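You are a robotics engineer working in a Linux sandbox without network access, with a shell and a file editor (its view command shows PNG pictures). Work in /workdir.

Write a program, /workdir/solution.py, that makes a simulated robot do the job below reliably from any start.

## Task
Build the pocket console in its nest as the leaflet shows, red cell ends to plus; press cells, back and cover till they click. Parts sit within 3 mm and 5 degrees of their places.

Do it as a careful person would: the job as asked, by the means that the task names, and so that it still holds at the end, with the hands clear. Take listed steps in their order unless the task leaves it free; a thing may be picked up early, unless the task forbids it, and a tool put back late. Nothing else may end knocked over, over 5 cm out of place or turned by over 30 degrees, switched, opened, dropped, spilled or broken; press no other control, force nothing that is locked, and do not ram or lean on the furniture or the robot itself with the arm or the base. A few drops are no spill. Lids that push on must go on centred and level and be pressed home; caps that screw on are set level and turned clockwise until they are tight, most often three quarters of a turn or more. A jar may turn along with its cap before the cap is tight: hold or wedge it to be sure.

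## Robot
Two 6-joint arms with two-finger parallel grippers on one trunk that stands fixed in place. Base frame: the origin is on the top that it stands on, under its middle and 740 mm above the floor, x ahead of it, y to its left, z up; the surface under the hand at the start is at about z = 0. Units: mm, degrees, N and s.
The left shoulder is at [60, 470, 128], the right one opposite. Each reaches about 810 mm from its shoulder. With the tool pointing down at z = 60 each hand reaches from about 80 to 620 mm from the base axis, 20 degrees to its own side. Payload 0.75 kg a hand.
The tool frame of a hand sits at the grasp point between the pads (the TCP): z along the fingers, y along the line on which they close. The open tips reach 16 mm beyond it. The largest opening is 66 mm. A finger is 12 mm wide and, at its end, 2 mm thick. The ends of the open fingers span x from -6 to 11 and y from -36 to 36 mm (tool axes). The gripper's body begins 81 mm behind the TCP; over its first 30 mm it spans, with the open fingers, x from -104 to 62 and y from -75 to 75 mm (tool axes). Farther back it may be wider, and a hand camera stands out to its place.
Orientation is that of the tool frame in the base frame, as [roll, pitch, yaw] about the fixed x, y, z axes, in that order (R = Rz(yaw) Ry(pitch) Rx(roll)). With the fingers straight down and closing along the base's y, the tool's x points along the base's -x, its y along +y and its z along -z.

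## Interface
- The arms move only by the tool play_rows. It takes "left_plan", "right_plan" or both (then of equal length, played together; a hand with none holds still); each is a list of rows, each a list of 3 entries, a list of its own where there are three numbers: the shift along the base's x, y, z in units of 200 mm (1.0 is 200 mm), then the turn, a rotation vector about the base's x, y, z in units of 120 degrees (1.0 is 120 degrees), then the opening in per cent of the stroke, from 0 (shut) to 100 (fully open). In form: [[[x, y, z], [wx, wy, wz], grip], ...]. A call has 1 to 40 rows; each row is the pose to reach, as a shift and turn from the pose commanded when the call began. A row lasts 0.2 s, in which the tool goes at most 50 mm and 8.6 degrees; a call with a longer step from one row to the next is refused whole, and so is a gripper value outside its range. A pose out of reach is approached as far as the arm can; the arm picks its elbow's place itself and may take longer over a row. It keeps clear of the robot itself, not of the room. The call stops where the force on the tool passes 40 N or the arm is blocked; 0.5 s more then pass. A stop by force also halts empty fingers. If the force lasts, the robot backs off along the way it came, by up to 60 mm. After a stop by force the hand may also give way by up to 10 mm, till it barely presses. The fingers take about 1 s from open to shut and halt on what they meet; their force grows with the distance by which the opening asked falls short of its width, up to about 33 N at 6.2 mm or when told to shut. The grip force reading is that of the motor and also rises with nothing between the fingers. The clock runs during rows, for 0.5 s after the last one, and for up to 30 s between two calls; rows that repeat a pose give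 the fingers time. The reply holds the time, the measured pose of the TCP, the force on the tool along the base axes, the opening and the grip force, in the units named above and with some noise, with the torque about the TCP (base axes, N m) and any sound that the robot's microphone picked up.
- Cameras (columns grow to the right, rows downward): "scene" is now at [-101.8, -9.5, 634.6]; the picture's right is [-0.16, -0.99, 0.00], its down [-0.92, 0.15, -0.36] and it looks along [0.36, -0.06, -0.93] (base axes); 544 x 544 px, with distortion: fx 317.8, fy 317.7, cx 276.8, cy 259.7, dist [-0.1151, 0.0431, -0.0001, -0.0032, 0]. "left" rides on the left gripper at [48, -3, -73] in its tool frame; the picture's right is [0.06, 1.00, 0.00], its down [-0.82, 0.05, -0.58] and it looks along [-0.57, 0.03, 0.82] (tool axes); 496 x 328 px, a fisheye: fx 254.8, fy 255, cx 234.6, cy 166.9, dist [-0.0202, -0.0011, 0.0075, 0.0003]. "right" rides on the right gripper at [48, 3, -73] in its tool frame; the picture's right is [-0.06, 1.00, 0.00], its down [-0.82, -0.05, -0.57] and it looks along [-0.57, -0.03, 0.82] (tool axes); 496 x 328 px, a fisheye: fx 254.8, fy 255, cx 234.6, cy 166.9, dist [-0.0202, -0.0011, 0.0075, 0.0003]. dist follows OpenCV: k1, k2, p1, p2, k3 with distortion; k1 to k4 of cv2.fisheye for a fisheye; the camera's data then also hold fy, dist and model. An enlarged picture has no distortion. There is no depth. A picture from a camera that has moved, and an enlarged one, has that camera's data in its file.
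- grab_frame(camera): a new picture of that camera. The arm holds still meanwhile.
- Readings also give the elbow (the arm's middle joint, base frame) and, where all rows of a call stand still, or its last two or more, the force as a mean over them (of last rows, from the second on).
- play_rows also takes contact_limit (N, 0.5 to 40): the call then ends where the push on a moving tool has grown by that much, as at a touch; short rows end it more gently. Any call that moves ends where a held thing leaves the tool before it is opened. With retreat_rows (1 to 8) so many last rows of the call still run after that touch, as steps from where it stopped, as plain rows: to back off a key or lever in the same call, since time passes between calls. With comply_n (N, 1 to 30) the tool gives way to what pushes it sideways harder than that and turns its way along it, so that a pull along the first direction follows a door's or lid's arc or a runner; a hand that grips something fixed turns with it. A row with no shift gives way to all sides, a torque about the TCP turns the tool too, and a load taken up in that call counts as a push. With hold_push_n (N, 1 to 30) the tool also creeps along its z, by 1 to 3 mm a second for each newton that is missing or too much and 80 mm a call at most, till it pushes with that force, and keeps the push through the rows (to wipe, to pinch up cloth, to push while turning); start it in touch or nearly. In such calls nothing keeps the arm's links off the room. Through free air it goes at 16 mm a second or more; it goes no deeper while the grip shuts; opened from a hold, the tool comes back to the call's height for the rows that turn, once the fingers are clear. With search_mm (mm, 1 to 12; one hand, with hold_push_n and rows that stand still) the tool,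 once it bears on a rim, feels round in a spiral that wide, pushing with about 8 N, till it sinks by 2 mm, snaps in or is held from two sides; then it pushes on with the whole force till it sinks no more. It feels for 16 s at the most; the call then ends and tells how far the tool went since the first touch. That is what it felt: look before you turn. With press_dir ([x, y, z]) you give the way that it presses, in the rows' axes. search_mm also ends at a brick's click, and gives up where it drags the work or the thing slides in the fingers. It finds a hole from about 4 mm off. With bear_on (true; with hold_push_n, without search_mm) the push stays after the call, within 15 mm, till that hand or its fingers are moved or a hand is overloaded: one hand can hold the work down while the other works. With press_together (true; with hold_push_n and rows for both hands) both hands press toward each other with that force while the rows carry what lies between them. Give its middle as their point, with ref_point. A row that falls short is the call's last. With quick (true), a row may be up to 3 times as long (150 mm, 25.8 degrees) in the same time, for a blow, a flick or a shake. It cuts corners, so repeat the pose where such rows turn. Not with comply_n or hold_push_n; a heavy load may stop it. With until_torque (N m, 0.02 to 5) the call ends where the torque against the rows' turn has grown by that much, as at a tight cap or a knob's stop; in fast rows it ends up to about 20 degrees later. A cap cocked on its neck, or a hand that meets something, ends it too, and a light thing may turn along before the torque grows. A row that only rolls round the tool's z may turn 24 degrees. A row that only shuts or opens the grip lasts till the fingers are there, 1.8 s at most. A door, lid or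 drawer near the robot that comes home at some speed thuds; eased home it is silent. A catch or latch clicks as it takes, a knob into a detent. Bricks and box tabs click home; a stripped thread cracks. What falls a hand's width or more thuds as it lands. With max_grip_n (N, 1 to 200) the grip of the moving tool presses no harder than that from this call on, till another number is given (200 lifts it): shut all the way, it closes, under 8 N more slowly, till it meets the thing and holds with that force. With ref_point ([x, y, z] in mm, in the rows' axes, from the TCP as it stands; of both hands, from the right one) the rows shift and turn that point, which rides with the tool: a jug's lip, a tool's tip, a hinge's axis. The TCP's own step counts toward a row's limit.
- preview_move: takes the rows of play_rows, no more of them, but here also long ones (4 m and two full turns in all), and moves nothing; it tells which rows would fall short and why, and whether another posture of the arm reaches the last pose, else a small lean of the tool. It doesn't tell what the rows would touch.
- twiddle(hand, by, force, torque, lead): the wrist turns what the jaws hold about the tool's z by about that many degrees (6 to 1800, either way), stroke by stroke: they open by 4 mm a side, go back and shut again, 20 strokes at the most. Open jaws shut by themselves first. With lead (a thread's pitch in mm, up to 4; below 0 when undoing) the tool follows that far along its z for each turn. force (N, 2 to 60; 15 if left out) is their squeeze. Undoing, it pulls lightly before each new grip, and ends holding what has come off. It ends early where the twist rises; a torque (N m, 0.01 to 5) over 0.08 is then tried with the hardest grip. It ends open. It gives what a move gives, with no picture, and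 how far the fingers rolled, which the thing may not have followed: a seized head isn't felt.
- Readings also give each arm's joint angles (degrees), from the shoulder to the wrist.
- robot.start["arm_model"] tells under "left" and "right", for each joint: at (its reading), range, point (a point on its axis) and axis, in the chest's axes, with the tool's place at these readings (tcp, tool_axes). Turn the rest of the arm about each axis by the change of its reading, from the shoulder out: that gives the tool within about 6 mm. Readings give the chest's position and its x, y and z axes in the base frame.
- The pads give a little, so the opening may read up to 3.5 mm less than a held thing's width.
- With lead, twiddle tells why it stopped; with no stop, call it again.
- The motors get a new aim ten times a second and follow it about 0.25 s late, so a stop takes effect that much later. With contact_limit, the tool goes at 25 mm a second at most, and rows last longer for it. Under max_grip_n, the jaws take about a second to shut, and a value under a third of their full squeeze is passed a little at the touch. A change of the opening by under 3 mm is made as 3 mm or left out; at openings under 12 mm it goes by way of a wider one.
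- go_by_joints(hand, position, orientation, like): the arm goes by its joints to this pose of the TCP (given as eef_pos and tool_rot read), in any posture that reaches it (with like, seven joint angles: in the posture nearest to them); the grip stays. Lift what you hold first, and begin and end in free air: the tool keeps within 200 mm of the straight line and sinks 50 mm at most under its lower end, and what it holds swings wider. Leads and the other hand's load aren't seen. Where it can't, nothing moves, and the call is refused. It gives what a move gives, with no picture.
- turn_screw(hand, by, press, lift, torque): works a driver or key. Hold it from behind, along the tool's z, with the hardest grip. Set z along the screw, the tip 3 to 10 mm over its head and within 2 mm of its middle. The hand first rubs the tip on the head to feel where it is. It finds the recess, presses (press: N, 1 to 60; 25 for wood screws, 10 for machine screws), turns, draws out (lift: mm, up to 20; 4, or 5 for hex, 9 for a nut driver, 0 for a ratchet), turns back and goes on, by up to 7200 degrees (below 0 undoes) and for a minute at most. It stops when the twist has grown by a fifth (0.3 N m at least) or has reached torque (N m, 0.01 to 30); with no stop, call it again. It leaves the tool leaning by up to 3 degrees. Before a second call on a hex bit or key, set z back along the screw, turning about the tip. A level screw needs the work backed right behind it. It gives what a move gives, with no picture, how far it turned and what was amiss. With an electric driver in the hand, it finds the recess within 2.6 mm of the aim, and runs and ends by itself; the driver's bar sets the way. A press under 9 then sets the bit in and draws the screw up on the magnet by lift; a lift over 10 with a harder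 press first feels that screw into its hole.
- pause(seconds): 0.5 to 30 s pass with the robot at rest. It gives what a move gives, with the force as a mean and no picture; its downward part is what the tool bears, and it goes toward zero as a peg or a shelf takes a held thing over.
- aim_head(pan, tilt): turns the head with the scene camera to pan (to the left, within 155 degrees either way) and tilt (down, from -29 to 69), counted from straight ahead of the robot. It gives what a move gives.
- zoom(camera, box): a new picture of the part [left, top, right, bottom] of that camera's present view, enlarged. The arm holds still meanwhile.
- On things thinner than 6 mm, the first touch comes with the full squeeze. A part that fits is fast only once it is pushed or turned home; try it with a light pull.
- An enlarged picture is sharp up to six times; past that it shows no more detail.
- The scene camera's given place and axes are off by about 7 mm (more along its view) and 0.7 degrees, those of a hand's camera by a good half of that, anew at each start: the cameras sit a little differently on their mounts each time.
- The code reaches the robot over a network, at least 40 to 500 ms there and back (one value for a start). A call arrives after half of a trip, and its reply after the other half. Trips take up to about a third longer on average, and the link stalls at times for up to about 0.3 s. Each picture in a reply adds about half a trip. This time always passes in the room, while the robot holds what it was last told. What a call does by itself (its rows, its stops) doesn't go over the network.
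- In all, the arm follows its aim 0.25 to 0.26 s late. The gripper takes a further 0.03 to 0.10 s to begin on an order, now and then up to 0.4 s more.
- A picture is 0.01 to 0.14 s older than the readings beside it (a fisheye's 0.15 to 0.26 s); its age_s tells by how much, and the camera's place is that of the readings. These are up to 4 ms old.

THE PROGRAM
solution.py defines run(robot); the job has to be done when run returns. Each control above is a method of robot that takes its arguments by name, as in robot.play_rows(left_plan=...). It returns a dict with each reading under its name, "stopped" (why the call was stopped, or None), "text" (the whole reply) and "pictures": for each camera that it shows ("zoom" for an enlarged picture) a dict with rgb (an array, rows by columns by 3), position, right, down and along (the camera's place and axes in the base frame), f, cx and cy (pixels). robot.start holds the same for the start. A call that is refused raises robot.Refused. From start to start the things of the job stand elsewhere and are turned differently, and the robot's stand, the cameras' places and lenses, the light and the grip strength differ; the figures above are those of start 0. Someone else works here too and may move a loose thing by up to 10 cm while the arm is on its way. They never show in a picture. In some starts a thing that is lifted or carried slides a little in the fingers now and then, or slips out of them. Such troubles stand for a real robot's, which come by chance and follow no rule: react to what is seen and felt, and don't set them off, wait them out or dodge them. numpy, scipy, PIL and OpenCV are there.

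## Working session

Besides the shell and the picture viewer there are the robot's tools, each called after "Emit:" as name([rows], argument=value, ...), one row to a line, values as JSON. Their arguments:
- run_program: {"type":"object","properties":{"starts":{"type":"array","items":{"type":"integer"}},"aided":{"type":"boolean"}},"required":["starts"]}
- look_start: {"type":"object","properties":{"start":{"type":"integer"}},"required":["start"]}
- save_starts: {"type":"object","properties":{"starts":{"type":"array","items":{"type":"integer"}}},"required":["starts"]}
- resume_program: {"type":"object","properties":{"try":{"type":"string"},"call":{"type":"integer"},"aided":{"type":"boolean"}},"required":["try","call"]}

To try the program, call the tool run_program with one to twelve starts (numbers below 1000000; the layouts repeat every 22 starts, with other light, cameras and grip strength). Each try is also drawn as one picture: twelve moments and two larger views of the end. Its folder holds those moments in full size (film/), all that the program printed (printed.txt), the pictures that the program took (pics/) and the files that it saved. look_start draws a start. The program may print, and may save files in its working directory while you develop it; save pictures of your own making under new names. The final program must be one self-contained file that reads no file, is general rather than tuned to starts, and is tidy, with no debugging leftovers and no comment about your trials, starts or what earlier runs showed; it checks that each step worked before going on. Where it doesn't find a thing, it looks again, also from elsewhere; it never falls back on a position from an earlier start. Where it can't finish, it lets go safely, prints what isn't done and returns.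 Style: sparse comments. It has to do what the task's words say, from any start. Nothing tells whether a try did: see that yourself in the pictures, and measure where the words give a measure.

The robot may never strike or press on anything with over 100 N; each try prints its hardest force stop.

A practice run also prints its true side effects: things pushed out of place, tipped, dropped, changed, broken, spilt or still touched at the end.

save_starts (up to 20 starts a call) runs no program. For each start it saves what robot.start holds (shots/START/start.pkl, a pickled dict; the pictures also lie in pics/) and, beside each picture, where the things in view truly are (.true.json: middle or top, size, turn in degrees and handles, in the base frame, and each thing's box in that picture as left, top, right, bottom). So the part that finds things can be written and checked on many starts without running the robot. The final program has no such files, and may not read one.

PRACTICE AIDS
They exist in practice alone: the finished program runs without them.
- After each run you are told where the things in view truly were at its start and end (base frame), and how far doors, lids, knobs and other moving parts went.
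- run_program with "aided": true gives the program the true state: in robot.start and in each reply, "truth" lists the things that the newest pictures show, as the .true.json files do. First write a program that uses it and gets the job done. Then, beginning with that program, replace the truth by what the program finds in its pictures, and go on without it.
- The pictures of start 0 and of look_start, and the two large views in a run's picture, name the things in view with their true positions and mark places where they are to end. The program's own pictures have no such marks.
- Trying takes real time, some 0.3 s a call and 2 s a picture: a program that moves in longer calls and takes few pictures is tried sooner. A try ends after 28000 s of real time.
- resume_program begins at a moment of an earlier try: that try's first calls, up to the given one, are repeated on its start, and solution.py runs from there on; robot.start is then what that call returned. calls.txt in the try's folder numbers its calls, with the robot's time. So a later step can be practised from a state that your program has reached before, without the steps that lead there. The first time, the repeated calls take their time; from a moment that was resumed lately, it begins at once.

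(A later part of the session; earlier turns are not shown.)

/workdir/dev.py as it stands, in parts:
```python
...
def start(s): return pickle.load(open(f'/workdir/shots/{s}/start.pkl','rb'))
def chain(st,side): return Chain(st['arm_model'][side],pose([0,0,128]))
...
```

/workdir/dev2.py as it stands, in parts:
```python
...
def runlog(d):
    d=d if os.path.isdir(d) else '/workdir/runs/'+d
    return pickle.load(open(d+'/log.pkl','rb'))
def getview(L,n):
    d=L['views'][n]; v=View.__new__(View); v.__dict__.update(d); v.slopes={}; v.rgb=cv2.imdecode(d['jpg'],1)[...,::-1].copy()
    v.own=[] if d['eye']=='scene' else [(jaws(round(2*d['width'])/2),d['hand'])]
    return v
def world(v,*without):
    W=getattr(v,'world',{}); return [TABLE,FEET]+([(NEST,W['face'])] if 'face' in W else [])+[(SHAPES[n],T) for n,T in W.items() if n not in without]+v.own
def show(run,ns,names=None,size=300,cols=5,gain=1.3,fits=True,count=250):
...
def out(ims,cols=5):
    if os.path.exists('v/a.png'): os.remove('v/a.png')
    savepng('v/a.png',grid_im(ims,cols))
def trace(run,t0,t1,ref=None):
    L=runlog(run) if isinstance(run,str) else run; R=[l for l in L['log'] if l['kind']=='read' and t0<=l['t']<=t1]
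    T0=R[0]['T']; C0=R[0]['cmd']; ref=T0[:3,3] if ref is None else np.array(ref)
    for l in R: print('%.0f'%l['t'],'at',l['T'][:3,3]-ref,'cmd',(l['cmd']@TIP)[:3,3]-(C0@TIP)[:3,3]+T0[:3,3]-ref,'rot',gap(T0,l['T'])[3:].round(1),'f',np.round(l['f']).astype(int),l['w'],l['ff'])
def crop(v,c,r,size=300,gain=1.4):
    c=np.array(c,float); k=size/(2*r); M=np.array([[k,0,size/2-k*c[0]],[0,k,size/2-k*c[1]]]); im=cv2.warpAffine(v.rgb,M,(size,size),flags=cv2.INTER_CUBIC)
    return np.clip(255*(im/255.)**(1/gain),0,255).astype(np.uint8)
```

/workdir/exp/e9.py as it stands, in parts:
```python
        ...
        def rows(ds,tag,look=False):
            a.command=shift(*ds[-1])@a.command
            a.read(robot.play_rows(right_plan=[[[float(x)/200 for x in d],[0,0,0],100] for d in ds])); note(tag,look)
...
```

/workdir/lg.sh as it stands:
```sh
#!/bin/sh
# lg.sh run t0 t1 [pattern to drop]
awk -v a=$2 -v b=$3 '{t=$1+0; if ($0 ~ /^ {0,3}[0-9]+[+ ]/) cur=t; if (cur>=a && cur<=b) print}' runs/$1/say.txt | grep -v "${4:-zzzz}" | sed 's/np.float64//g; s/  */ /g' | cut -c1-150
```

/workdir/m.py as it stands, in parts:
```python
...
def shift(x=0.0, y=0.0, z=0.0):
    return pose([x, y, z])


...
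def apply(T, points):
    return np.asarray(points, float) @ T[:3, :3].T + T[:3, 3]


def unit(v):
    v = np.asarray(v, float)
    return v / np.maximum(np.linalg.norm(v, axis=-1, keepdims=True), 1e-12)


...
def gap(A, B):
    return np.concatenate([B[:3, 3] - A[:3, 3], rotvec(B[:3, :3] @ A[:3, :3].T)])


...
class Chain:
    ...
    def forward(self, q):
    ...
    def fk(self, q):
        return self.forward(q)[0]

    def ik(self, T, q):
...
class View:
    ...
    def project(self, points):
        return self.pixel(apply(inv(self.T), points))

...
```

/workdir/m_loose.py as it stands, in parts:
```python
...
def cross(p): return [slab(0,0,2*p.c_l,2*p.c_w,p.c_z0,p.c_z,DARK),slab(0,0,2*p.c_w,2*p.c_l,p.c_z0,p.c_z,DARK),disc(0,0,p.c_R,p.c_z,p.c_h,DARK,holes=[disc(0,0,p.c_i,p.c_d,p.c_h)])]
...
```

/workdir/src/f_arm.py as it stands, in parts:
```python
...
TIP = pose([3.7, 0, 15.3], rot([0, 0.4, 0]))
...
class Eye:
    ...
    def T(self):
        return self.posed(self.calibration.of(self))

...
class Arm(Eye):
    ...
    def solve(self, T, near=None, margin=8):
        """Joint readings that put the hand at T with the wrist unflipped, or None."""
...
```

```bash
cd /workdir; cat > t14.py <<'EOF'
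from dev2 import *
L=runlog('018_start7'); ims=show(L,[95,97,99,101,102,103,104,105,106,107,108,109,110,111,112,113,114,116],size=260)
out(ims,6)
EOF
./lg.sh 018_start7 342 500 "obs\|align" | head -60; python t14.py
```

```text
 342+5 #90 look_round [1] -> None
 347+15 #97 study cross key [ 67.02 -212.66 9.98] [3] -> True
 342+20 #97 locate cross key [4] -> None
 362+0 #97 choose_grasp right cross key [0] -> (grip25/8.5 <0.0 0.0 6.9 l180> 33)
 372+0 #99 measure right cross key [0] -> Fit(0.70,297)
 374+2 #99 creep <69.3 -210.0 19.6 l139> [2] -> [-0.95 0.25 -0.42]
 376+4 #99 creep <65.4 -210.0 15.1 l139> [4] -> [ 0.38 -0.25 0.02]
 382+2 #99 creep <64.5 -209.0 21.4 l140> [2] -> [1.36 0.15 1.28]
 362+24 #99 pick right cross key [12] -> None
 385+0 #100 measure right cross key [0] -> None
 in hand moved [0. 0. 0. 0. 0. 0.] width 24.2
 385+0 #100 resting right cross key [0] -> <112.8 -196.0 4.0 l0>
 392+5 #101 sink <112.8 -194.9 17.5 l179> [5] -> -0.50
 397+5 #101 sink <112.8 -194.9 10.5 l179> [5] -> -0.15
 404+3 #101 creep <112.7 -195.3 19.1 l179> [3] -> [ 0.01 -0.11 0.39]
 402+7 #101 let_go right key tray [6] -> None
 385+24 #101 set_down right [17] -> None
 342+67 #101 attempt cross key [33] -> None
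 409+17 #107 study cross key [ 112.76 -196.23 9.25] [4] -> True
 409+17 #107 locate cross key [4] -> None
 426+0 #107 choose_grasp right cross key [0] -> (grip25/8.5 <0.0 0.0 6.9 l180> 33)
 436+0 #109 measure right cross key [0] -> Fit(0.77,281)
 438+2 #109 creep <113.2 -197.1 17.3 l178> [2] -> [ 0.11 0.07 -0.86]
 440+5 #109 creep <113.0 -197.2 11.3 l178> [5] -> [ 0.07 0.24 -0.22]
 447+2 #109 creep <114.0 -198.4 17.2 l178> [2] -> [ 0. -0.93 0.09]
 426+24 #109 pick right cross key [13] -> None
 450+0 #110 measure right cross key [0] -> Fit(0.80,258)
 in hand moved [ 0.45 0.07 0.16 -0.19 -2.73 -0.16] width 24.2
 454+0 #112 measure right cross key [0] -> Fit(0.61,254)
 in hand moved [-0.04 0.02 0.04 -0.32 0.15 0.1 ] width 24.2
 457+2 #112 creep <175.1 -76.0 32.7 l177> [2] -> [-0.42 0.22 -1.16]
 459+0 #114 measure right cross key [0] -> Fit(0.74,257)
 in hand moved [-0. -0.02 0.09 0.09 -0.34 -0.18] width 24.2
 459+5 #114 creep <175.2 -75.9 30.5 l177> [5] -> [ 0.16 -0.2 -0.54]
 464+9 #114 sink <175.2 -75.9 23.9 l177> [9] -> 1.79
 474+1 #114 feel <175.2 -75.9 23.9 l177> [1] -> <175.6 -75.3 23.9 l177>
 475+4 #114 sink <175.6 -75.3 23.9 l177> [4] -> 0.60
 481+3 #114 creep <175.2 -75.9 31.9 l179> [3] -> [ 0.14 -0.17 2.36]
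 479+7 #114 let_go right face [6] -> None
 450+35 #114 seat right <-3.0 -50.0 16.7 l0> [29] -> None
 485+5 #118 sits right cross key [2] -> False
 SITS cross key False [ 0.37 1.4 -1.31 1.14 1.11 0.49] [(0.31), (0.32)]
 409+82 #118 attempt cross key [48] -> False
 490+15 #124 study cross key [175.85 -75.89 22.79] [3] -> True
 490+15 #124 locate cross key [3] -> None
 490+162#139 attempt cross key [126] -> !! the cross key does not go into its seat
 342+1271#245fit_in cross key [972] -> None
```

View /workdir/v/a.png

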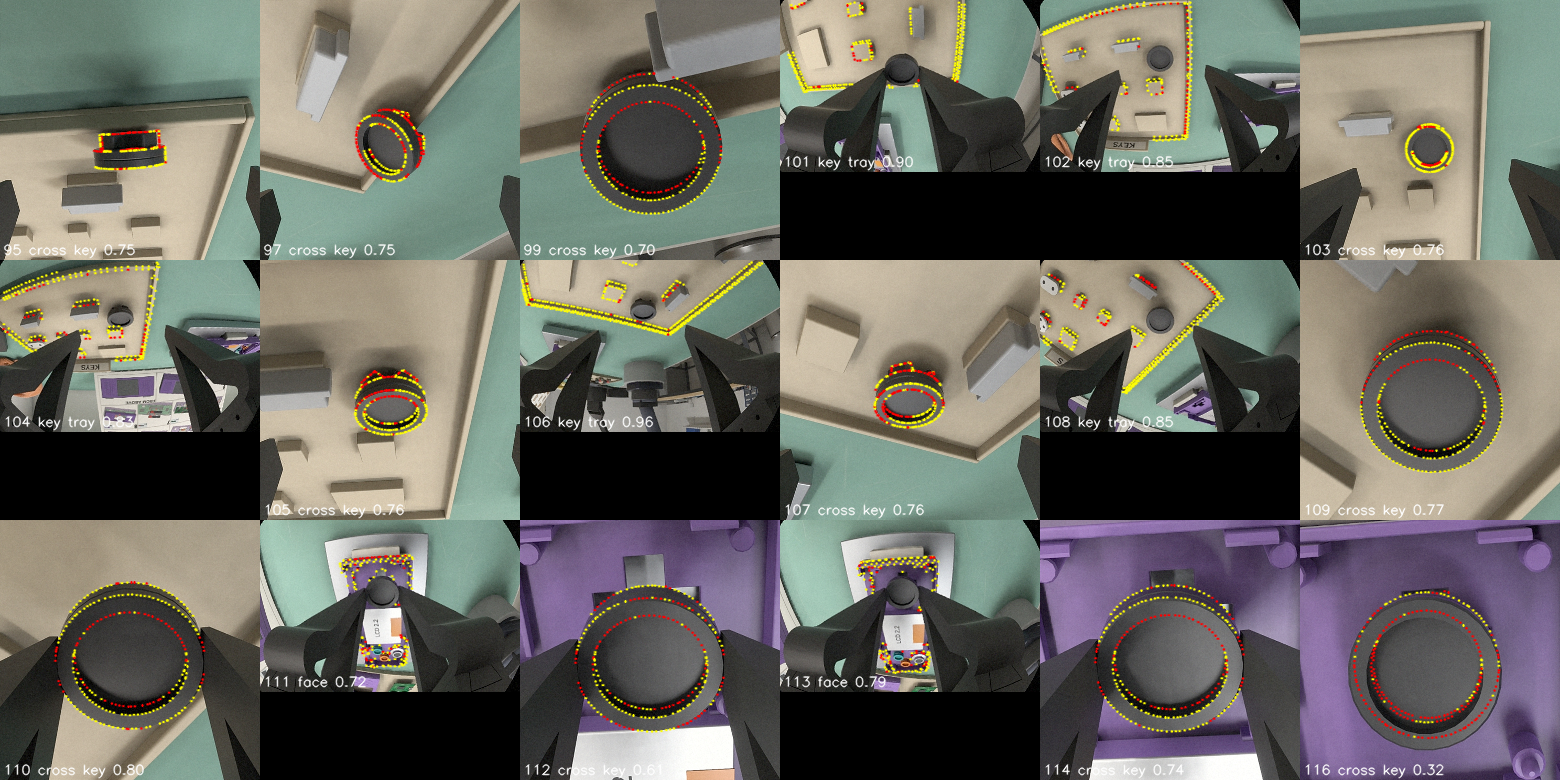

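```bash
cd /workdir; cat > t14.py <<'EOF'
from dev2 import *
L=runlog('018_start7'); ims=show(L,[116,118,120,122,124,126],size=300)
for l in L['log']:
    if l['kind']=='fit' and l['name']=='cross key' and 484<l['t']<530: print(l['views'],round(l['score'],2),gap(getview(L,126).world['face']@shift(-3,-50,16.7),l['T']))
v=[getview(L,n) for n in (105,107,122,124)]
for x in v: ims.append(crop(x,x.project(apply(x.world.get('cross key',L['views'][108]['world']['cross key'] if x.n<110 else L['views'][125]['world']['cross key']),[0,0,5])),x.size[0]*.2,300,2.2))
L4=runlog('018_start4')
for n in (121,123):
    x=getview(L4,n); ims.append(crop(x,x.project(apply(L4['views'][124]['world']['cross key'],[0,0,5])),x.size[0]*.2,300,2.2))
out(ims,6)
trace(L,459,482,(175.2,-75.9,23.9))
EOF
python t14.py | cut -c1-140
```

```text
[116, 118] 0.31 [  0.91   3.46   0.93  -0.99 -15.55 171.93]
[116, 118] 0.32 [   0.12    1.77   -1.39   -1.75    1.79 -179.58]
[120, 122, 124] 0.74 [ 0.75  1.28  6.13 -0.17  0.9   0.26]
[120, 122, 124] 0.75 [ 0.76  1.26  6.13  0.32  0.81 69.08]
[120, 122, 124] 0.75 [ 0.78  1.27  6.12 -0.06  0.83 26.47]
[120, 122, 124] 0.4 [ -1.57   3.89   4.85  19.78  23.96 -67.6 ]
[120, 122, 124] 0.4 [   1.79    3.86    4.72   16.56   16.29 -109.93]
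[120, 122, 124] 0.35 [  2.1   -2.04   8.03 -27.63  14.21 102.43]
[120, 122, 124] 0.38 [   2.24    2.71    5.6    23.33    7.55 -137.55]
[120, 122, 124] 0.33 [  5.    -1.52   6.83 -52.06  11.5  137.35]
[120, 122, 124] 0.73 [ 0.77  1.26  6.13 -0.03  0.86 36.88]
[120, 122, 124] 0.74 [ 0.77  1.25  6.13 -0.05  0.86 46.48]
[120, 122, 124] 0.73 [ 0.77  1.25  6.12  0.06  0.9  59.23]
[120, 122, 124] 0.76 [ 0.77  1.25  6.13  0.06  0.94 70.97]
[120, 122, 124] 0.74 [ 0.77  1.24  6.14  0.2   0.91 81.08]
[120, 122, 124] 0.76 [ 0.78  1.23  6.14  0.23  0.92 83.17]
[120, 122, 124] 0.74 [ 0.79  1.25  6.12  0.37  0.84 99.69]
[120, 122, 124] 0.76 [  0.77   1.21   6.15  -0.17   1.12 103.  ]
[126] 0.73 [ 0.33  1.2   6.14 -0.83  2.08 70.44]
[126] 0.73 [ 0.34  1.24  6.11 -0.75  1.98 72.65]
459 at [ 0.33 -0.31  9.96] cmd [ 0.33 -0.31  9.96] rot [0. 0. 0.] f [1 6 3] 24.2 13.0
460 at [-1.32  0.08  9.76] cmd [-3.05  0.97  9.71] rot [0.  0.  0.1] f [0 0 3] 24.2 13.1
461 at [1.01 0.59 9.2 ] cmd [ 0.95 -0.36  6.79] rot [ 0.4 -0.1 -0. ] f [0 3 5] 24.2 12.7
462 at [-0.43  0.86  7.89] cmd [-3.07  0.17  5.67] rot [ 0.3 -0.1 -0. ] f [ 0 -1  4] 24.2 13.0
464 at [-0.32  0.76  7.69] cmd [-0.07 -0.98  6.07] rot [ 0.3 -0.1 -0. ] f [-1  1  4] 24.2 13.0
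464 at [-0.21  0.16  7.18] cmd [-0.03 -1.44  6.15] rot [ 0.3 -0.1 -0. ] f [0 4 4] 24.2 12.9
466 at [ 0.23 -0.11  5.9 ] cmd [-0.32 -1.68  3.49] rot [ 0.4 -0.1 -0. ] f [0 3 5] 24.2 13.0
466 at [ 0.16 -0.29  5.19] cmd [-2.04 -1.44  1.08] rot [ 0.5 -0.2 -0. ] f [ 2  6 11] 24.2 13.8
468 at [ 0.19 -0.03  4.52] cmd [-2.32 -1.56 -1.12] rot [ 0.7 -0.2 -0.2] f [ 2  6 12] 24.2 13.1
468 at [0.23 0.09 4.12] cmd [-2.32 -1.79 -2.77] rot [ 0.8 -0.3 -0.2] f [ 2  3 12] 24.2 12.6
470 at [0.28 0.25 3.04] cmd [-2.41 -1.98 -3.98] rot [ 1.  -0.4 -0.1] f [ 2  6 14] 24.2 13.1
470 at [0.3  0.27 2.64] cmd [-2.71 -2.15 -5.36] rot [ 1.1 -0.4 -0.2] f [ 2  5 14] 24.2 13.6
472 at [0.31 0.27 2.54] cmd [-2.41 -0.95 -5.52] rot [ 1.1 -0.5 -0.2] f [ 0 -3 12] 24.2 13.0
472 at [0.31 0.37 2.54] cmd [-2.46  0.16 -5.92] rot [ 1.1 -0.4 -0.2] f [ 0 -8 12] 24.2 13.1
474 at [0.31 0.74 1.83] cmd [-2.07  1.05 -6.2 ] rot [ 1.  -0.5 -0.1] f [ -1 -12   9] 24.2 14.0
475 at [0.45 0.55 0.93] cmd [-2.15 -1.98 -6.5 ] rot [ 1.1 -0.6 -0.1] f [ 2  7 14] 24.2 13.6
476 at [0.35 0.55 0.83] cmd [-1.78 -1.94 -7.03] rot [ 1.1 -0.6 -0.1] f [ 2  6 13] 24.2 13.4
477 at [0.37 0.68 0.75] cmd [-1.47 -1.7  -8.16] rot [ 1.2 -0.6 -0.1] f [ 1  5 14] 24.2 13.5
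478 at [0.37 0.68 0.65] cmd [-1.26 -1.02 -8.29] rot [ 1.2 -0.6 -0.1] f [-1 -1 14] 24.2 13.3
479 at [0.37 0.68 0.65] cmd [-1.08 -0.37 -8.43] rot [ 1.2 -0.6 -0.1] f [-3 -6 14] 24.2 13.4
480 at [0.37 0.68 0.65] cmd [-2.02 -2.33 -6.12] rot [ 1.2 -0.6 -0.1] f [-1 -2  8] 24.2 13.2
481 at [ 0.19 -0.14 -1.05] cmd [-2.02 -2.33 -6.12] rot [ 0.9 -0.2 -0.2] f [1 2 8] 28.2 0.0
482 at [ 0.01 -0.21 -0.74] cmd [-1.67  2.32 -0.23] rot [-0.1  0.1 -0.2] f [ -2 -11   0] 28.2 0.1
```

View /workdir/v/a.png

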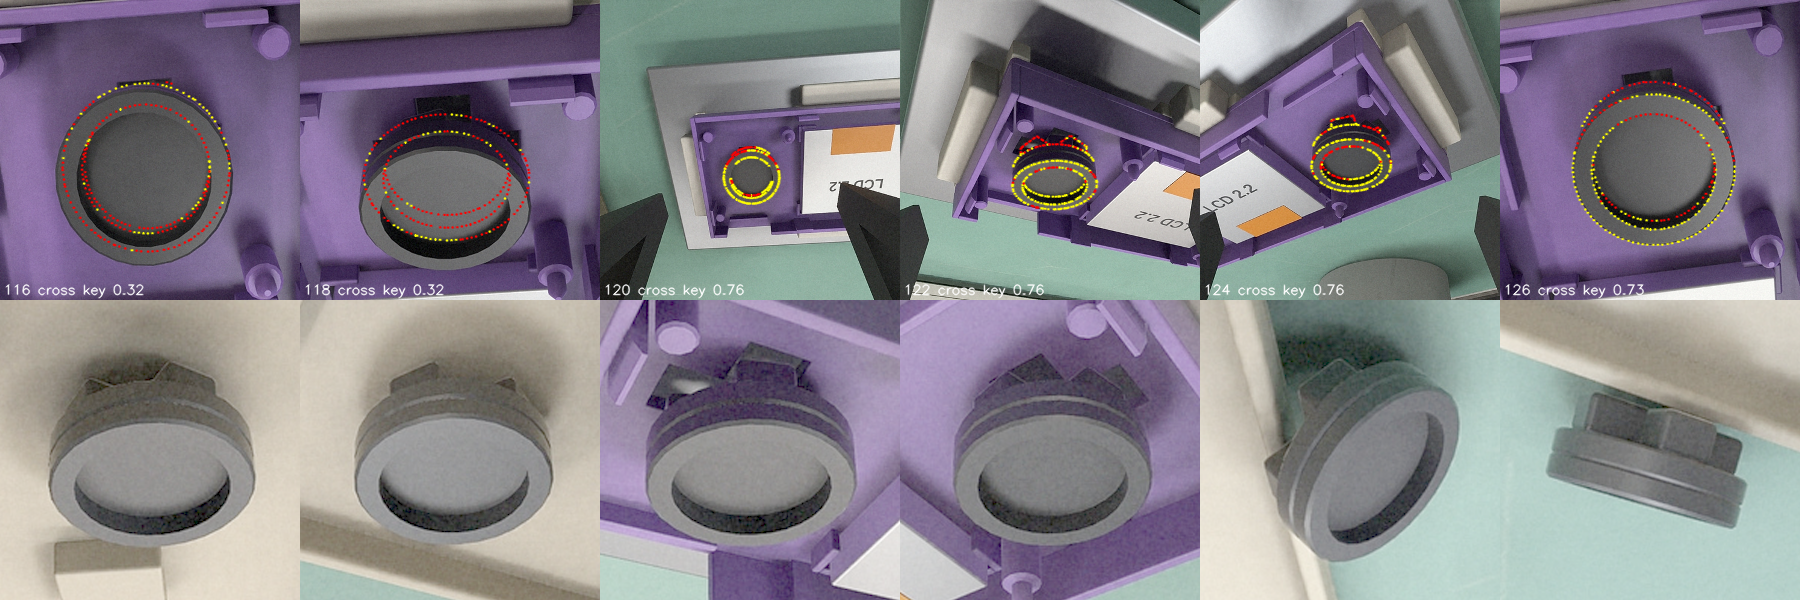

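```bash
cd /workdir; ./lg.sh 018_start7 505 860 "obs\|align\|measure\|choose\|creep" | cut -c1-110 | head -50; ./lg.sh 018_start7 1620 1790 "obs\|align\|choose" | cut -c1-110 | head -40
```

```text
 506+27 #126 pick right cross key [16] -> None
 in hand moved [1.24 0.11 0.09 0.39 0.15 0.01] width 23.2
 in hand moved [-0.02 0.03 0.1 0.59 -1. 0.29] width 23.2
 in hand moved [-0.1 -0.03 0.14 0.88 -1.69 0.2 ] width 23.2
 545+4 #131 sink <175.2 -74.5 23.8 l177> [4] -> 6.26
 549+18 #131 feel <175.2 -74.5 23.8 l177> [18] -> None
 in hand moved [ 0.12 0.04 0.1 -0.09 1.32 0.27] width 23.2
 in hand moved [-0.02 -0.02 0.08 0.24 -0.1 0.12] width 23.2
 584+4 #135 sink <175.1 -74.5 24.2 l178> [4] -> 6.10
 588+18 #135 feel <175.1 -74.5 24.2 l178> [18] -> None
 in hand moved [ 0.04 -0.11 0.04 -0.79 1.45 -0.01] width 22.9
 in hand moved [-0.13 -0. 0.15 -0.43 -2.17 0.01] width 22.9
 628+4 #139 sink <175.0 -74.4 24.5 l178> [4] -> 5.78
 633+18 #139 feel <175.0 -74.4 24.5 l178> [18] -> None
 533+120#139 seat right <-3.0 -50.0 16.7 l0> [107] -> !! the cross key does not go into its seat
 655+0 #139 resting right cross key [0] -> <112.4 -195.8 3.9 l0>
 658+4 #140 sink <112.4 -193.2 18.4 l179> [4] -> -0.93
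 663+11 #140 sink <112.4 -193.2 11.4 l179> [11] -> 0.42
 674+6 #140 let_go right key tray [5] -> None
 655+24 #140 set_down right [21] -> None
 653+27 #140 recover right [23] -> None
 680+17 #146 study cross key [ 112.46 -195.27 9.71] [4] -> True
 680+17 #146 locate cross key [4] -> None
 697+26 #148 pick right cross key [16] -> None
 in hand moved [ 1.72 0.07 0.07 -0.11 0.54 0.16] width 23.9
 in hand moved [-1.14 -0.11 -0.24 0.96 2.93 0.1 ] width 23.9
 in hand moved [-0.17 -0.01 0.09 0.05 -0.36 0.26] width 23.9
 736+4 #153 sink <175.4 -77.5 23.0 l177> [4] -> 5.72
 740+16 #153 feel <175.4 -77.5 23.0 l177> [16] -> <174.6 -75.6 23.0 l177>
 756+3 #153 sink <174.6 -75.6 23.0 l177> [3] -> 4.66
 in hand moved [-0.73 -0.07 0.18 -0.01 1.19 0.11] width 23.9
 in hand moved [-0.05 0. 0.03 -0.04 -0.08 0.63] width 23.9
 789+5 #157 sink <176.0 -77.8 23.3 l176> [5] -> 3.39
 794+18 #157 feel <176.0 -77.8 23.3 l176> [18] -> None
 in hand moved [-0.13 -0.01 -0.23 -0.03 0.05 -0.48] width 23.9
 in hand moved [ 0.11 -0.03 -0.18 0.17 0.09 0.13] width 23.9
 834+5 #161 sink <175.3 -77.9 22.7 l175> [5] -> 3.75
 840+18 #161 feel <175.3 -77.9 22.7 l175> [18] -> None
 723+138#161 seat right <-3.0 -50.0 16.7 l0> [125] -> !! the cross key does not go into its seat
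 680+181#161 attempt cross key [145] -> !! the cross key does not go into its seat
1621+6 #247 creep <97.5 -227.9 14.9 l179> [6] -> [ 0.1 -0.42 -0.36]
1629+2 #247 creep <97.9 -228.0 21.1 l179> [2] -> [-0.45 0.27 0.43]
1633+0 #248 measure right left shoulder key [0] -> Fit(0.69,239)
 in hand moved [ 2.04 -0.15 0.71 -0.38 -0.53 0.77] width 7.4
1636+0 #250 measure right left shoulder key [0] -> Fit(0.67,232)
 in hand moved [ 0.51 0.02 -0.16 0.51 -1.18 0.93] width 7.4
1639+4 #250 creep <205.6 27.2 41.0 l179> [4] -> [ 0.12 -0.23 0.08]
1643+0 #252 measure right left shoulder key [0] -> Fit(0.64,237)
 in hand moved [ 0.07 -0.01 -0.08 0.25 -2.4 0.18] width 7.4
1643+6 #252 creep <205.5 27.3 38.4 l176> [5] -> [ 0.08 0.27 -0.21]
1648+9 #252 sink <205.5 27.3 27.3 l176> [9] -> 5.68
1658+18 #252 feel <205.5 27.3 27.3 l176> [18] -> None
1676+5 #252 creep <205.5 27.3 44.2 l176> [5] -> [-0.2 -0.62 0.79]
1683+0 #254 measure right left shoulder key [0] -> Fit(0.64,264)
 in hand moved [-2.52 0.11 0.13 -0.41 1.29 -1.2 ] width 7.4
1685+4 #254 creep <205.6 25.0 41.1 l178> [4] -> [0.4 0.28 0.15]
1689+0 #256 measure right left shoulder key [0] -> Fit(0.64,277)
 in hand moved [-0.07 0.09 0.22 -0.02 -2.31 0.31] width 7.4
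1689+7 #256 creep <205.5 25.8 39.1 l175> [6] -> [0.2 0.1 0.38]
1696+9 #256 sink <205.5 25.8 28.0 l175> [9] -> 4.49
1705+18 #256 feel <205.5 25.8 28.0 l175> [18] -> None
1723+4 #256 creep <205.5 25.8 44.9 l175> [4] -> [-0.97 0.71 1.81]
1729+0 #258 measure right left shoulder key [0] -> Fit(0.65,259)
 in hand moved [ 0.06 -0.02 -0.06 -0.47 -2.11 -0.12] width 7.4
1731+3 #258 creep <205.6 25.2 41.3 l173> [3] -> [-0.07 -0.16 -1.15]
1734+0 #260 measure right left shoulder key [0] -> Fit(0.64,273)
 in hand moved [ 0.12 0.03 -0.07 0.2 -2.43 0.01] width 7.4
1734+6 #260 creep <205.9 25.7 39.0 l171> [5] -> [ 0.07 -0.23 -0.52]
1740+7 #260 sink <205.9 25.7 27.9 l171> [7] -> 4.83
1747+18 #260 feel <205.9 25.7 27.9 l171> [18] -> None
1765+3 #260 creep <205.9 25.7 44.8 l171> [3] -> [-0.44 -0.21 1.45]
1633+135#260 seat right <27.6 52.0 22.0 l0> [124] -> !! the left shoulder key does not go into its seat
1771+0 #260 resting right left shoulder key [0] -> <118.5 -262.0 3.8 l0>
1775+5 #261 sink <118.6 -261.7 16.5 l171> [5] -> -0.11
1780+8 #261 sink <118.6 -261.7 9.5 l171> [8] -> -0.12
1788+11 #261 let_go right key tray [10] -> None
1771+29 #261 set_down right [24] -> None
1768+31 #261 recover right [26] -> None
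```

```bash
cd /workdir; cat > t14.py <<'EOF'
from dev2 import *
L=runlog('018_start7'); ims=show(L,[126,127,148,149,151,157,247,248,250,252,254,260],size=380,gain=1.8,count=160)
out(ims,4)
EOF
python t14.py | cut -c1-140
```

```text
(no output)
```

View /workdir/v/a.png

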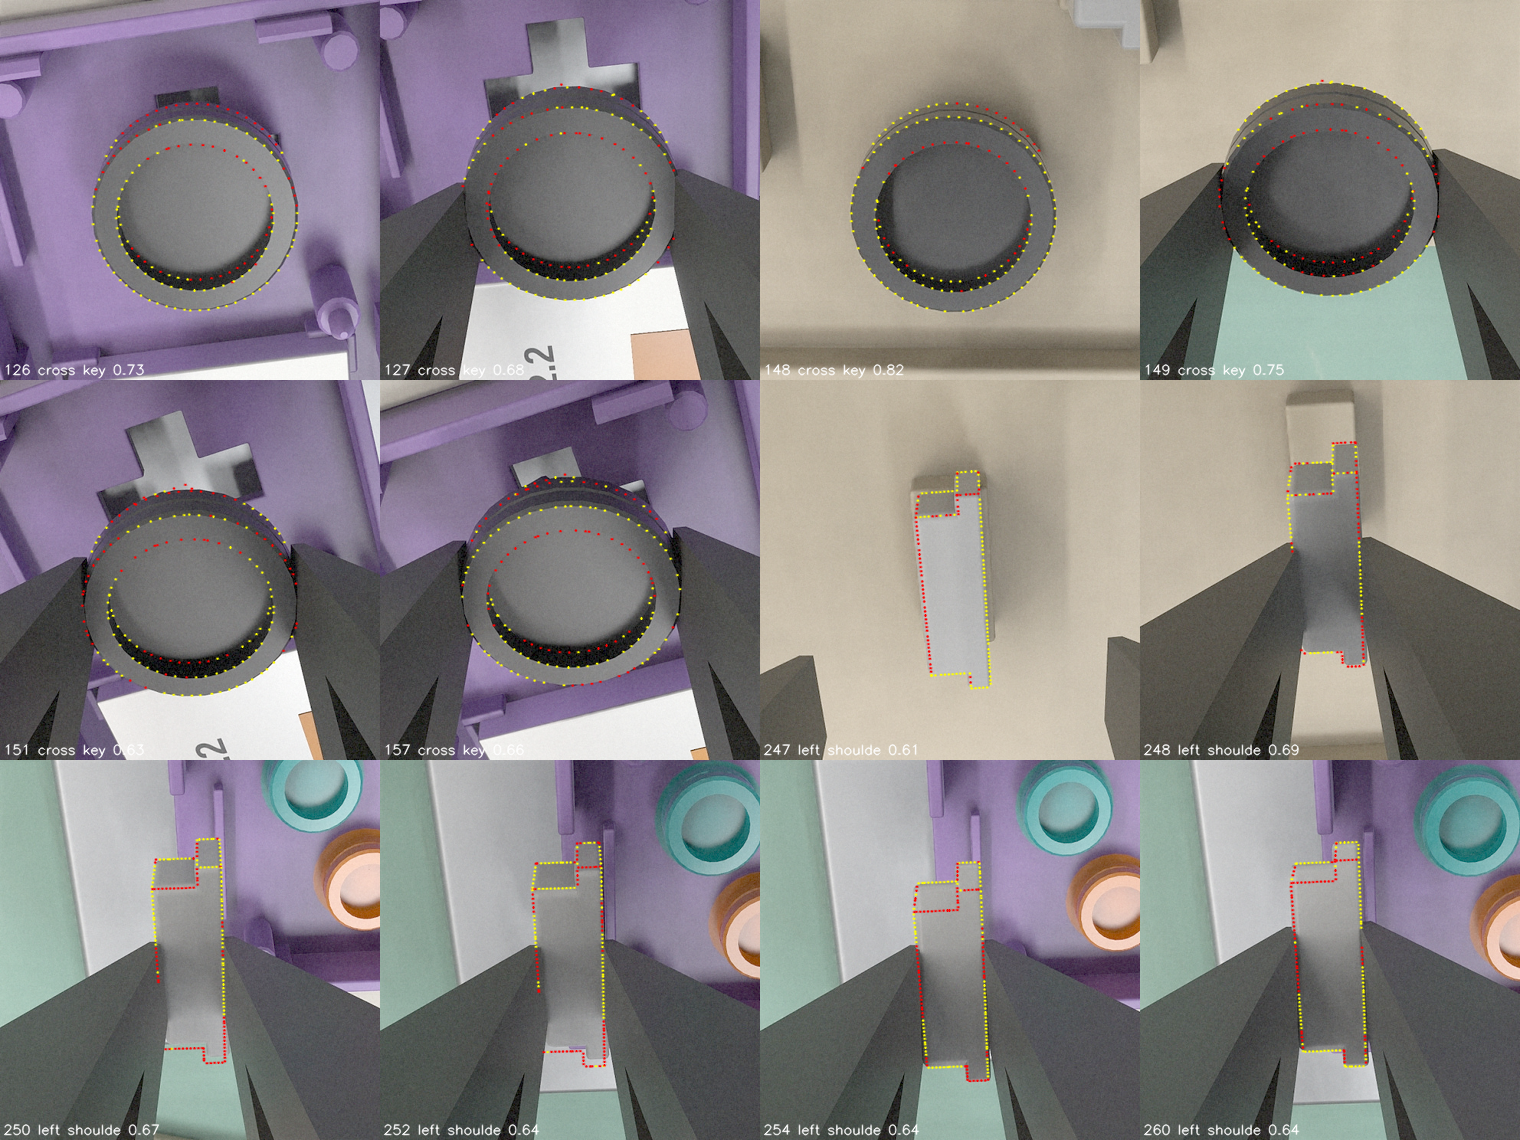

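```bash
cd /workdir; cat >> dev2.py <<'EOF'
def trace2(run,t0,t1,ref,s=0,arm='right'):
    L=runlog(run) if isinstance(run,str) else run; ch=chain(start(s),arm); R=[l for l in L['log'] if l['kind']=='read' and l['arm']==arm and t0<=l['t']<=t1]; T0=R[0]['T']
    K=np.array([130.,130,227,78,100,20])
    for l in R:
        q=l['q']; T,J=ch.forward(q); J[:3]+=np.radians(np.cross(J[3:].T,T[:3,:3]@TIP[:3,3]).T); r=np.linalg.norm((T[:3,3]-ch.point[1])[:2])
        lag=ch.ik(l['cmd'],q)-q-[0,-.5-.0015*r,-.3,0,.02,0]
        print('%.0f'%l['t'],l['T'][:3,3]-ref,'lag',lag[:5],'rot',gap(T0,l['T'])[3:].round(1),'f',np.round(l['f']).astype(int),l['w'],l['ff'])
EOF
cat > t14.py <<'EOF'
from dev2 import *
L=runlog('018_start7')
trace2(L,464,481,(175.2,-75.9,23.9),7); print()
trace2(L,544,552,(175.2,-74.5,23.8),7); print()
trace2(L,787,797,(176,-77.8,23.3),7); print()
trace2(L,1647,1664,(205.5,27.3,27.3),7); print()
EOF
python t14.py | sed 's/  */ /g'
```

```text
464 [-0.21 0.16 7.18] lag [-0.35 0.55 0.49 -0.06 -0.06] rot [0. 0. 0.] f [0 4 4] 24.2 12.9
466 [ 0.23 -0.11 5.9 ] lag [-0.24 0.71 0.54 -0.09 -0.17] rot [ 0.1 -0. -0. ] f [0 3 5] 24.2 13.0
466 [ 0.16 -0.29 5.19] lag [-0.05 0.94 0.55 0. -0.27] rot [ 0.2 -0.1 -0. ] f [ 2 6 11] 24.2 13.8
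468 [ 0.19 -0.03 4.52] lag [ 0.01 1.13 0.59 -0.06 -0.31] rot [ 0.4 -0.1 -0.1] f [ 2 6 12] 24.2 13.1
468 [0.23 0.09 4.12] lag [-0.04 1.27 0.65 0.01 -0.39] rot [ 0.5 -0.2 -0.1] f [ 2 3 12] 24.2 12.6
470 [0.28 0.25 3.04] lag [-0.01 1.35 0.56 -0.03 -0.17] rot [ 0.7 -0.2 -0.1] f [ 2 6 14] 24.2 13.1
470 [0.3 0.27 2.64] lag [-0.01 1.47 0.58 0.04 -0.2 ] rot [ 0.8 -0.3 -0.2] f [ 2 5 14] 24.2 13.6
472 [0.31 0.27 2.54] lag [-0.01 1.67 0.26 0.05 -0.09] rot [ 0.8 -0.3 -0.2] f [ 0 -3 12] 24.2 13.0
472 [0.31 0.37 2.54] lag [ 0.03 1.87 0.04 0.05 -0.06] rot [ 0.8 -0.3 -0.2] f [ 0 -8 12] 24.2 13.1
474 [0.31 0.74 1.83] lag [-0.02 1.87 -0.06 0.08 -0.05] rot [ 0.7 -0.3 -0.1] f [ -1 -12 9] 24.2 14.0
475 [0.45 0.55 0.93] lag [-0.13 1.43 0.51 0.16 -0.07] rot [ 0.8 -0.4 -0.1] f [ 2 7 14] 24.2 13.6
476 [0.35 0.55 0.83] lag [-0.19 1.5 0.49 0.15 -0.13] rot [ 0.8 -0.4 -0.1] f [ 2 6 13] 24.2 13.4
477 [0.37 0.68 0.75] lag [-0.21 1.69 0.42 0.12 -0.16] rot [ 0.9 -0.4 -0.1] f [ 1 5 14] 24.2 13.5
478 [0.37 0.68 0.65] lag [-0.22 1.81 0.24 0.12 -0.09] rot [ 0.9 -0.4 -0.1] f [-1 -1 14] 24.2 13.3
479 [0.37 0.68 0.65] lag [-0.22 1.93 0.07 0.12 -0.05] rot [ 0.9 -0.4 -0.1] f [-3 -6 14] 24.2 13.4
480 [0.37 0.68 0.65] lag [-0.16 1.36 0.48 0.13 0.12] rot [ 0.9 -0.4 -0.1] f [-1 -2 8] 24.2 13.2
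481 [ 0.19 -0.14 -1.05] lag [ 0.01 1.1 0.52 -0.22 -0.04] rot [ 0.6 -0.1 -0.2] f [1 2 8] 28.2 0.0

544 [0.38 1.04 7.54] lag [-0.31 0.86 0.42 0.03 -0.24] rot [0. 0. 0.] f [0 2 5] 23.2 14.4
545 [-0.09 -0.04 7.1 ] lag [-0.07 0.23 0.49 0.03 -0.04] rot [-0.3 0.1 0. ] f [1 3 0] 23.2 14.2
546 [0.14 0.09 6.51] lag [-0.13 0.9 0.03 -0.04 -0.16] rot [-0.2 0.1 -0. ] f [-1 -3 5] 23.2 13.8
547 [-0.06 0.29 6.41] lag [ 0.02 1.05 -0.14 0.06 -0.08] rot [-0.2 0.1 -0.1] f [ 0 -8 5] 23.2 14.3
548 [-0.16 0.59 6.31] lag [-0.19 1.17 -0.28 0.06 -0.07] rot [-0.2 0.1 -0.1] f [ -3 -11 4] 23.2 13.8
549 [-0.37 1.09 6.21] lag [-0.32 0.52 0.69 0.04 -0.4 ] rot [-0.2 0.1 -0.1] f [ 1 4 10] 23.2 13.8
550 [-0.36 1.09 6.21] lag [-0.46 0.29 0.53 0.05 -0.02] rot [-0.2 0.1 -0. ] f [0 5 4] 23.2 13.7
551 [-0.36 1.09 6.21] lag [-0.33 0.62 0.61 0.05 -0.41] rot [-0.2 0.1 -0. ] f [0 3 9] 23.2 13.6

787 [-0.22 -0.36 4.94] lag [-0.45 0.64 -0.04 0.06 -0.25] rot [0. 0. 0.] f [-2 -6 0] 23.9 15.1
788 [-0.22 -0.36 5.04] lag [-0.46 0.78 -0.39 0.07 -0.03] rot [0. 0. 0.] f [-3 -8 -1] 23.9 15.3
789 [-0.06 0.32 6.33] lag [-0.48 0.72 -0.38 0.07 -0.09] rot [-0.1 0. 0. ] f [-3 -9 -1] 23.9 14.9
790 [-0.12 -1.18 4.22] lag [-0.45 0.31 0.36 0.07 -0.41] rot [-0.1 0. -0. ] f [1 6 2] 23.9 14.9
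792 [ 0.03 -0.73 3.85] lag [-0.35 0.68 0.55 0.04 -0.77] rot [ 0.1 -0. -0. ] f [ 3 6 10] 23.9 15.0
792 [ 0.08 -0.29 3.58] lag [-0.29 0.99 0.57 0.01 -0.89] rot [ 0.3 -0.1 -0. ] f [ 2 1 12] 23.9 14.7
794 [0.6 1.23 3.35] lag [-0.29 1.14 0.57 -0.01 -0.54] rot [ 0.8 -0.2 -0.1] f [2 1 9] 23.9 14.6
794 [0.6 1.23 3.35] lag [-0.25 0.92 0.7 -0.01 -0.45] rot [ 0.8 -0.2 -0.1] f [ 2 2 10] 23.9 14.8
796 [0.6 1.23 3.35] lag [-0.27 0.84 0.6 -0. -0.28] rot [ 0.8 -0.2 -0.1] f [2 2 6] 23.9 14.7
796 [0.6 1.13 3.35] lag [-0.08 0.7 0.56 -0.01 -0.08] rot [ 0.8 -0.2 -0.1] f [2 2 5] 23.9 14.7

1647 [ 0.12 0.27 12.09] lag [-0.13 0.22 0.82 0.14 -0.32] rot [0. 0. 0.] f [ 4 15 10] 7.4 23.0
1648 [-0.07 -0.29 11.3 ] lag [-0.09 0.36 0.41 0.12 0.05] rot [ 0.1 -0. -0. ] f [ 6 14 8] 7.4 22.8
1649 [-0.06 -0.59 9.6 ] lag [-0.1 0.48 0.52 0.12 -0.18] rot [ 0.1 -0. -0. ] f [ 4 13 9] 7.4 22.5
1650 [-0.05 -0.46 9.11] lag [-0.02 0.71 0.58 0.09 -0.37] rot [ 0.2 -0. -0. ] f [ 4 10 11] 7.4 22.8
1651 [0.09 0.1 8.73] lag [-0.06 0.89 0.64 0.13 -0.39] rot [ 0.4 -0.1 -0.1] f [ 3 9 12] 7.4 23.3
1652 [-0.11 -0.1 7.73] lag [-0.05 0.92 0.67 0.13 -0.46] rot [ 0.4 -0.1 -0.1] f [ 4 10 11] 7.4 22.5
1653 [-0.09 -0.37 6.94] lag [-0.15 1.08 0.53 0.1 -0.39] rot [ 0.5 -0.1 -0.1] f [ 3 9 13] 7.4 22.3
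1654 [ 0.01 -0.46 6.54] lag [-0.11 1.21 0.65 0.09 -0.63] rot [ 0.5 -0.1 -0.1] f [ 1 1 14] 7.4 22.6
1656 [-0.07 -0.67 6.02] lag [-0.1 1.35 0.63 0.19 -0.72] rot [ 0.5 -0.2 -0.1] f [ 1 4 15] 7.4 22.9
1656 [-0.06 -0.64 5.73] lag [-0.16 1.52 0.61 0.16 -0.78] rot [ 0.6 -0.2 -0.1] f [ 1 1 16] 7.4 22.6
1658 [-0.03 -0.65 5.68] lag [-0.09 1.87 0.32 0.08 -0.54] rot [ 0.9 -0.2 -0.1] f [ 2 6 18] 7.4 22.8
1659 [-0.06 -0.43 5.87] lag [-0.11 1.66 -0.88 0.17 -0.16] rot [-0.1 -0. -0.1] f [ -5 -23 5] 7.4 22.6
1660 [ 0.08 -0.48 5.68] lag [ 0.01 1.02 0.37 0.21 -0.54] rot [ 0.1 -0.1 -0.2] f [ 4 6 14] 7.4 22.5
1661 [-0.01 -0.55 5.5 ] lag [ 0.18 1.04 0.57 0.18 -0.66] rot [ 0.2 -0.1 -0.2] f [ 4 6 15] 7.4 22.8
1662 [-0.01 -0.55 5.5 ] lag [ 0.13 0.89 0.76 0.18 -0.7 ] rot [ 0.2 -0.1 -0.2] f [ 4 5 12] 7.4 22.6
1663 [ 0.01 -0.43 5.5 ] lag [-0.11 0.87 0.67 0.25 -0.48] rot [ 0.3 -0.2 -0.2] f [ 3 8 14] 7.4 22.6
1664 [ 0.02 -0.4 5.51] lag [-0.38 1.02 0.65 0.21 -0.53] rot [ 0.4 -0.2 -0.2] f [ 2 10 14] 7.4 22.6
```

```bash
cd /workdir; cat > an8.py <<'EOF'
from dev2 import *
for s in (0,4,7):
    L=runlog(f'018_start{s}'); ch=chain(start(s),'right'); rows=[]; last=None; prev=None
    for l in L['log']:
        if l['kind']=='read' and l['arm']=='right': prev,last=last,l
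        if l['kind']=='move' and l['arm']=='right' and prev['T'] is not None:
            T=l['T']; u=unit((T[:3,3]-[60,-470,0])*[1,1,0]); t=np.cross([0,0,1],u); m=l['miss']
            J=ch.forward(last['q'])[1]; tip=ch.fk(last['q'])[:3,:3]@TIP[:3,3]; J[:3]+=np.radians(np.cross(J[3:].T,tip).T)
            dq=np.linalg.solve(J,m); way=np.sign(last['q']-prev['q'])
            rows.append([last['T'][2,3]-prev['T'][2,3],np.linalg.norm(T[:2,3]-[60,-470]),m[:3]@u,m[:3]@t,m[2],m[3:]@t,m[3:]@u,m[5],*dq,*way])
    R=np.array(rows)
    for n,k in (('up',R[:,0]>0),('down',R[:,0]<0)):
        for rn,kk in (('near',R[:,1]<330),('far',R[:,1]>=330)):
            X=R[k&kk]
            if len(X): print(s,n,rn,len(X),'mean',X[:,2:14].mean(0),'\n            sd',X[:,2:14].std(0))
print('radial tang z | pitch roll yaw | dq')
EOF
python an8.py | sed 's/  */ /g'
```

```text
0 up near 16 mean [ 0.36 0.07 1.14 -0.52 -0.49 0.29 0.43 -0.48 -0.03 -0.31 -0.15 0.3 ] 
 sd [1.56 1.37 2.01 0.73 1.21 0.82 0.67 0.7 0.34 0.74 0.33 1.33]
0 up far 4 mean [-1.97 -0.84 -6.06 0.81 0.03 -0.06 -0.11 0.62 0.19 0.01 0. -0.05] 
 sd [0.24 0.66 1.37 0.14 0.11 0.12 0.03 0.18 0.13 0.12 0.12 0.13]
0 down near 6 mean [ 1.75 -0.59 1.83 0.13 0.3 -0.12 -0.35 0.29 -0.57 0.09 0.52 -0.22] 
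 sd [0.85 0.76 1.87 0.71 0.59 0.23 0.51 0.65 0.68 0.17 0.98 0.28]
4 up near 21 mean [-0.46 0.16 -0.42 -0.01 0.04 0.01 0. -0.05 0.12 0.03 -0.1 -0.02] 
 sd [0.46 0.38 0.9 0.12 0.13 0.09 0.09 0.19 0.1 0.1 0.12 0.17]
4 up far 15 mean [-1.21 0.07 -3.46 0.48 -0.05 0.02 0.03 0.37 0.16 -0.05 -0.04 0.04] 
 sd [0.66 0.41 1.56 0.21 0.06 0.13 0.04 0.12 0.12 0.07 0.13 0.15]
4 down near 12 mean [ 0.26 0.15 0.69 -0.1 -0.02 -0.02 0.03 -0.12 -0.05 -0.01 0.07 0.06] 
 sd [0.74 0.52 0.57 0.15 0.09 0.13 0.13 0.12 0.14 0.11 0.12 0.2 ]
4 down far 3 mean [ 0.79 0.15 1.39 -0.18 0.02 -0.02 0.02 -0.14 -0.13 0.02 0.09 0.03] 
 sd [0.27 0.11 0.09 0.11 0.08 0.13 0.07 0.09 0.1 0.1 0.12 0.16]
7 up near 25 mean [ 0.56 1.76 1.21 -0.2 -0.08 0.08 0.47 -0.27 -0.11 0. 0.03 0.38] 
 sd [0.67 0.82 0.82 0.18 0.19 0.11 0.31 0.32 0.11 0.11 0.18 0.32]
7 up far 14 mean [-0.51 0.67 -3.06 0.45 0.02 0.05 0.08 0.45 -0.1 0.02 0.1 0.02] 
 sd [0.71 0.64 1.73 0.14 0.07 0.13 0.1 0.21 0.26 0.08 0.17 0.1 ]
7 down near 11 mean [ 0.06 1.13 1.08 -0.05 0. 0.13 0.24 -0.17 -0.09 0.01 0.22 0.09] 
 sd [0.86 0.74 0.65 0.19 0.07 0.15 0.15 0.15 0.13 0.07 0.13 0.24]
7 down far 2 mean [-0.81 0.37 1.62 -0.08 0. 0.02 0.05 -0.35 0.15 0.01 0.13 0.01] 
 sd [1.03 0.39 0.79 0.18 0.05 0.05 0.08 0.05 0.16 0.04 0.02 0.15]
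radial tang z | pitch roll yaw | dq
```

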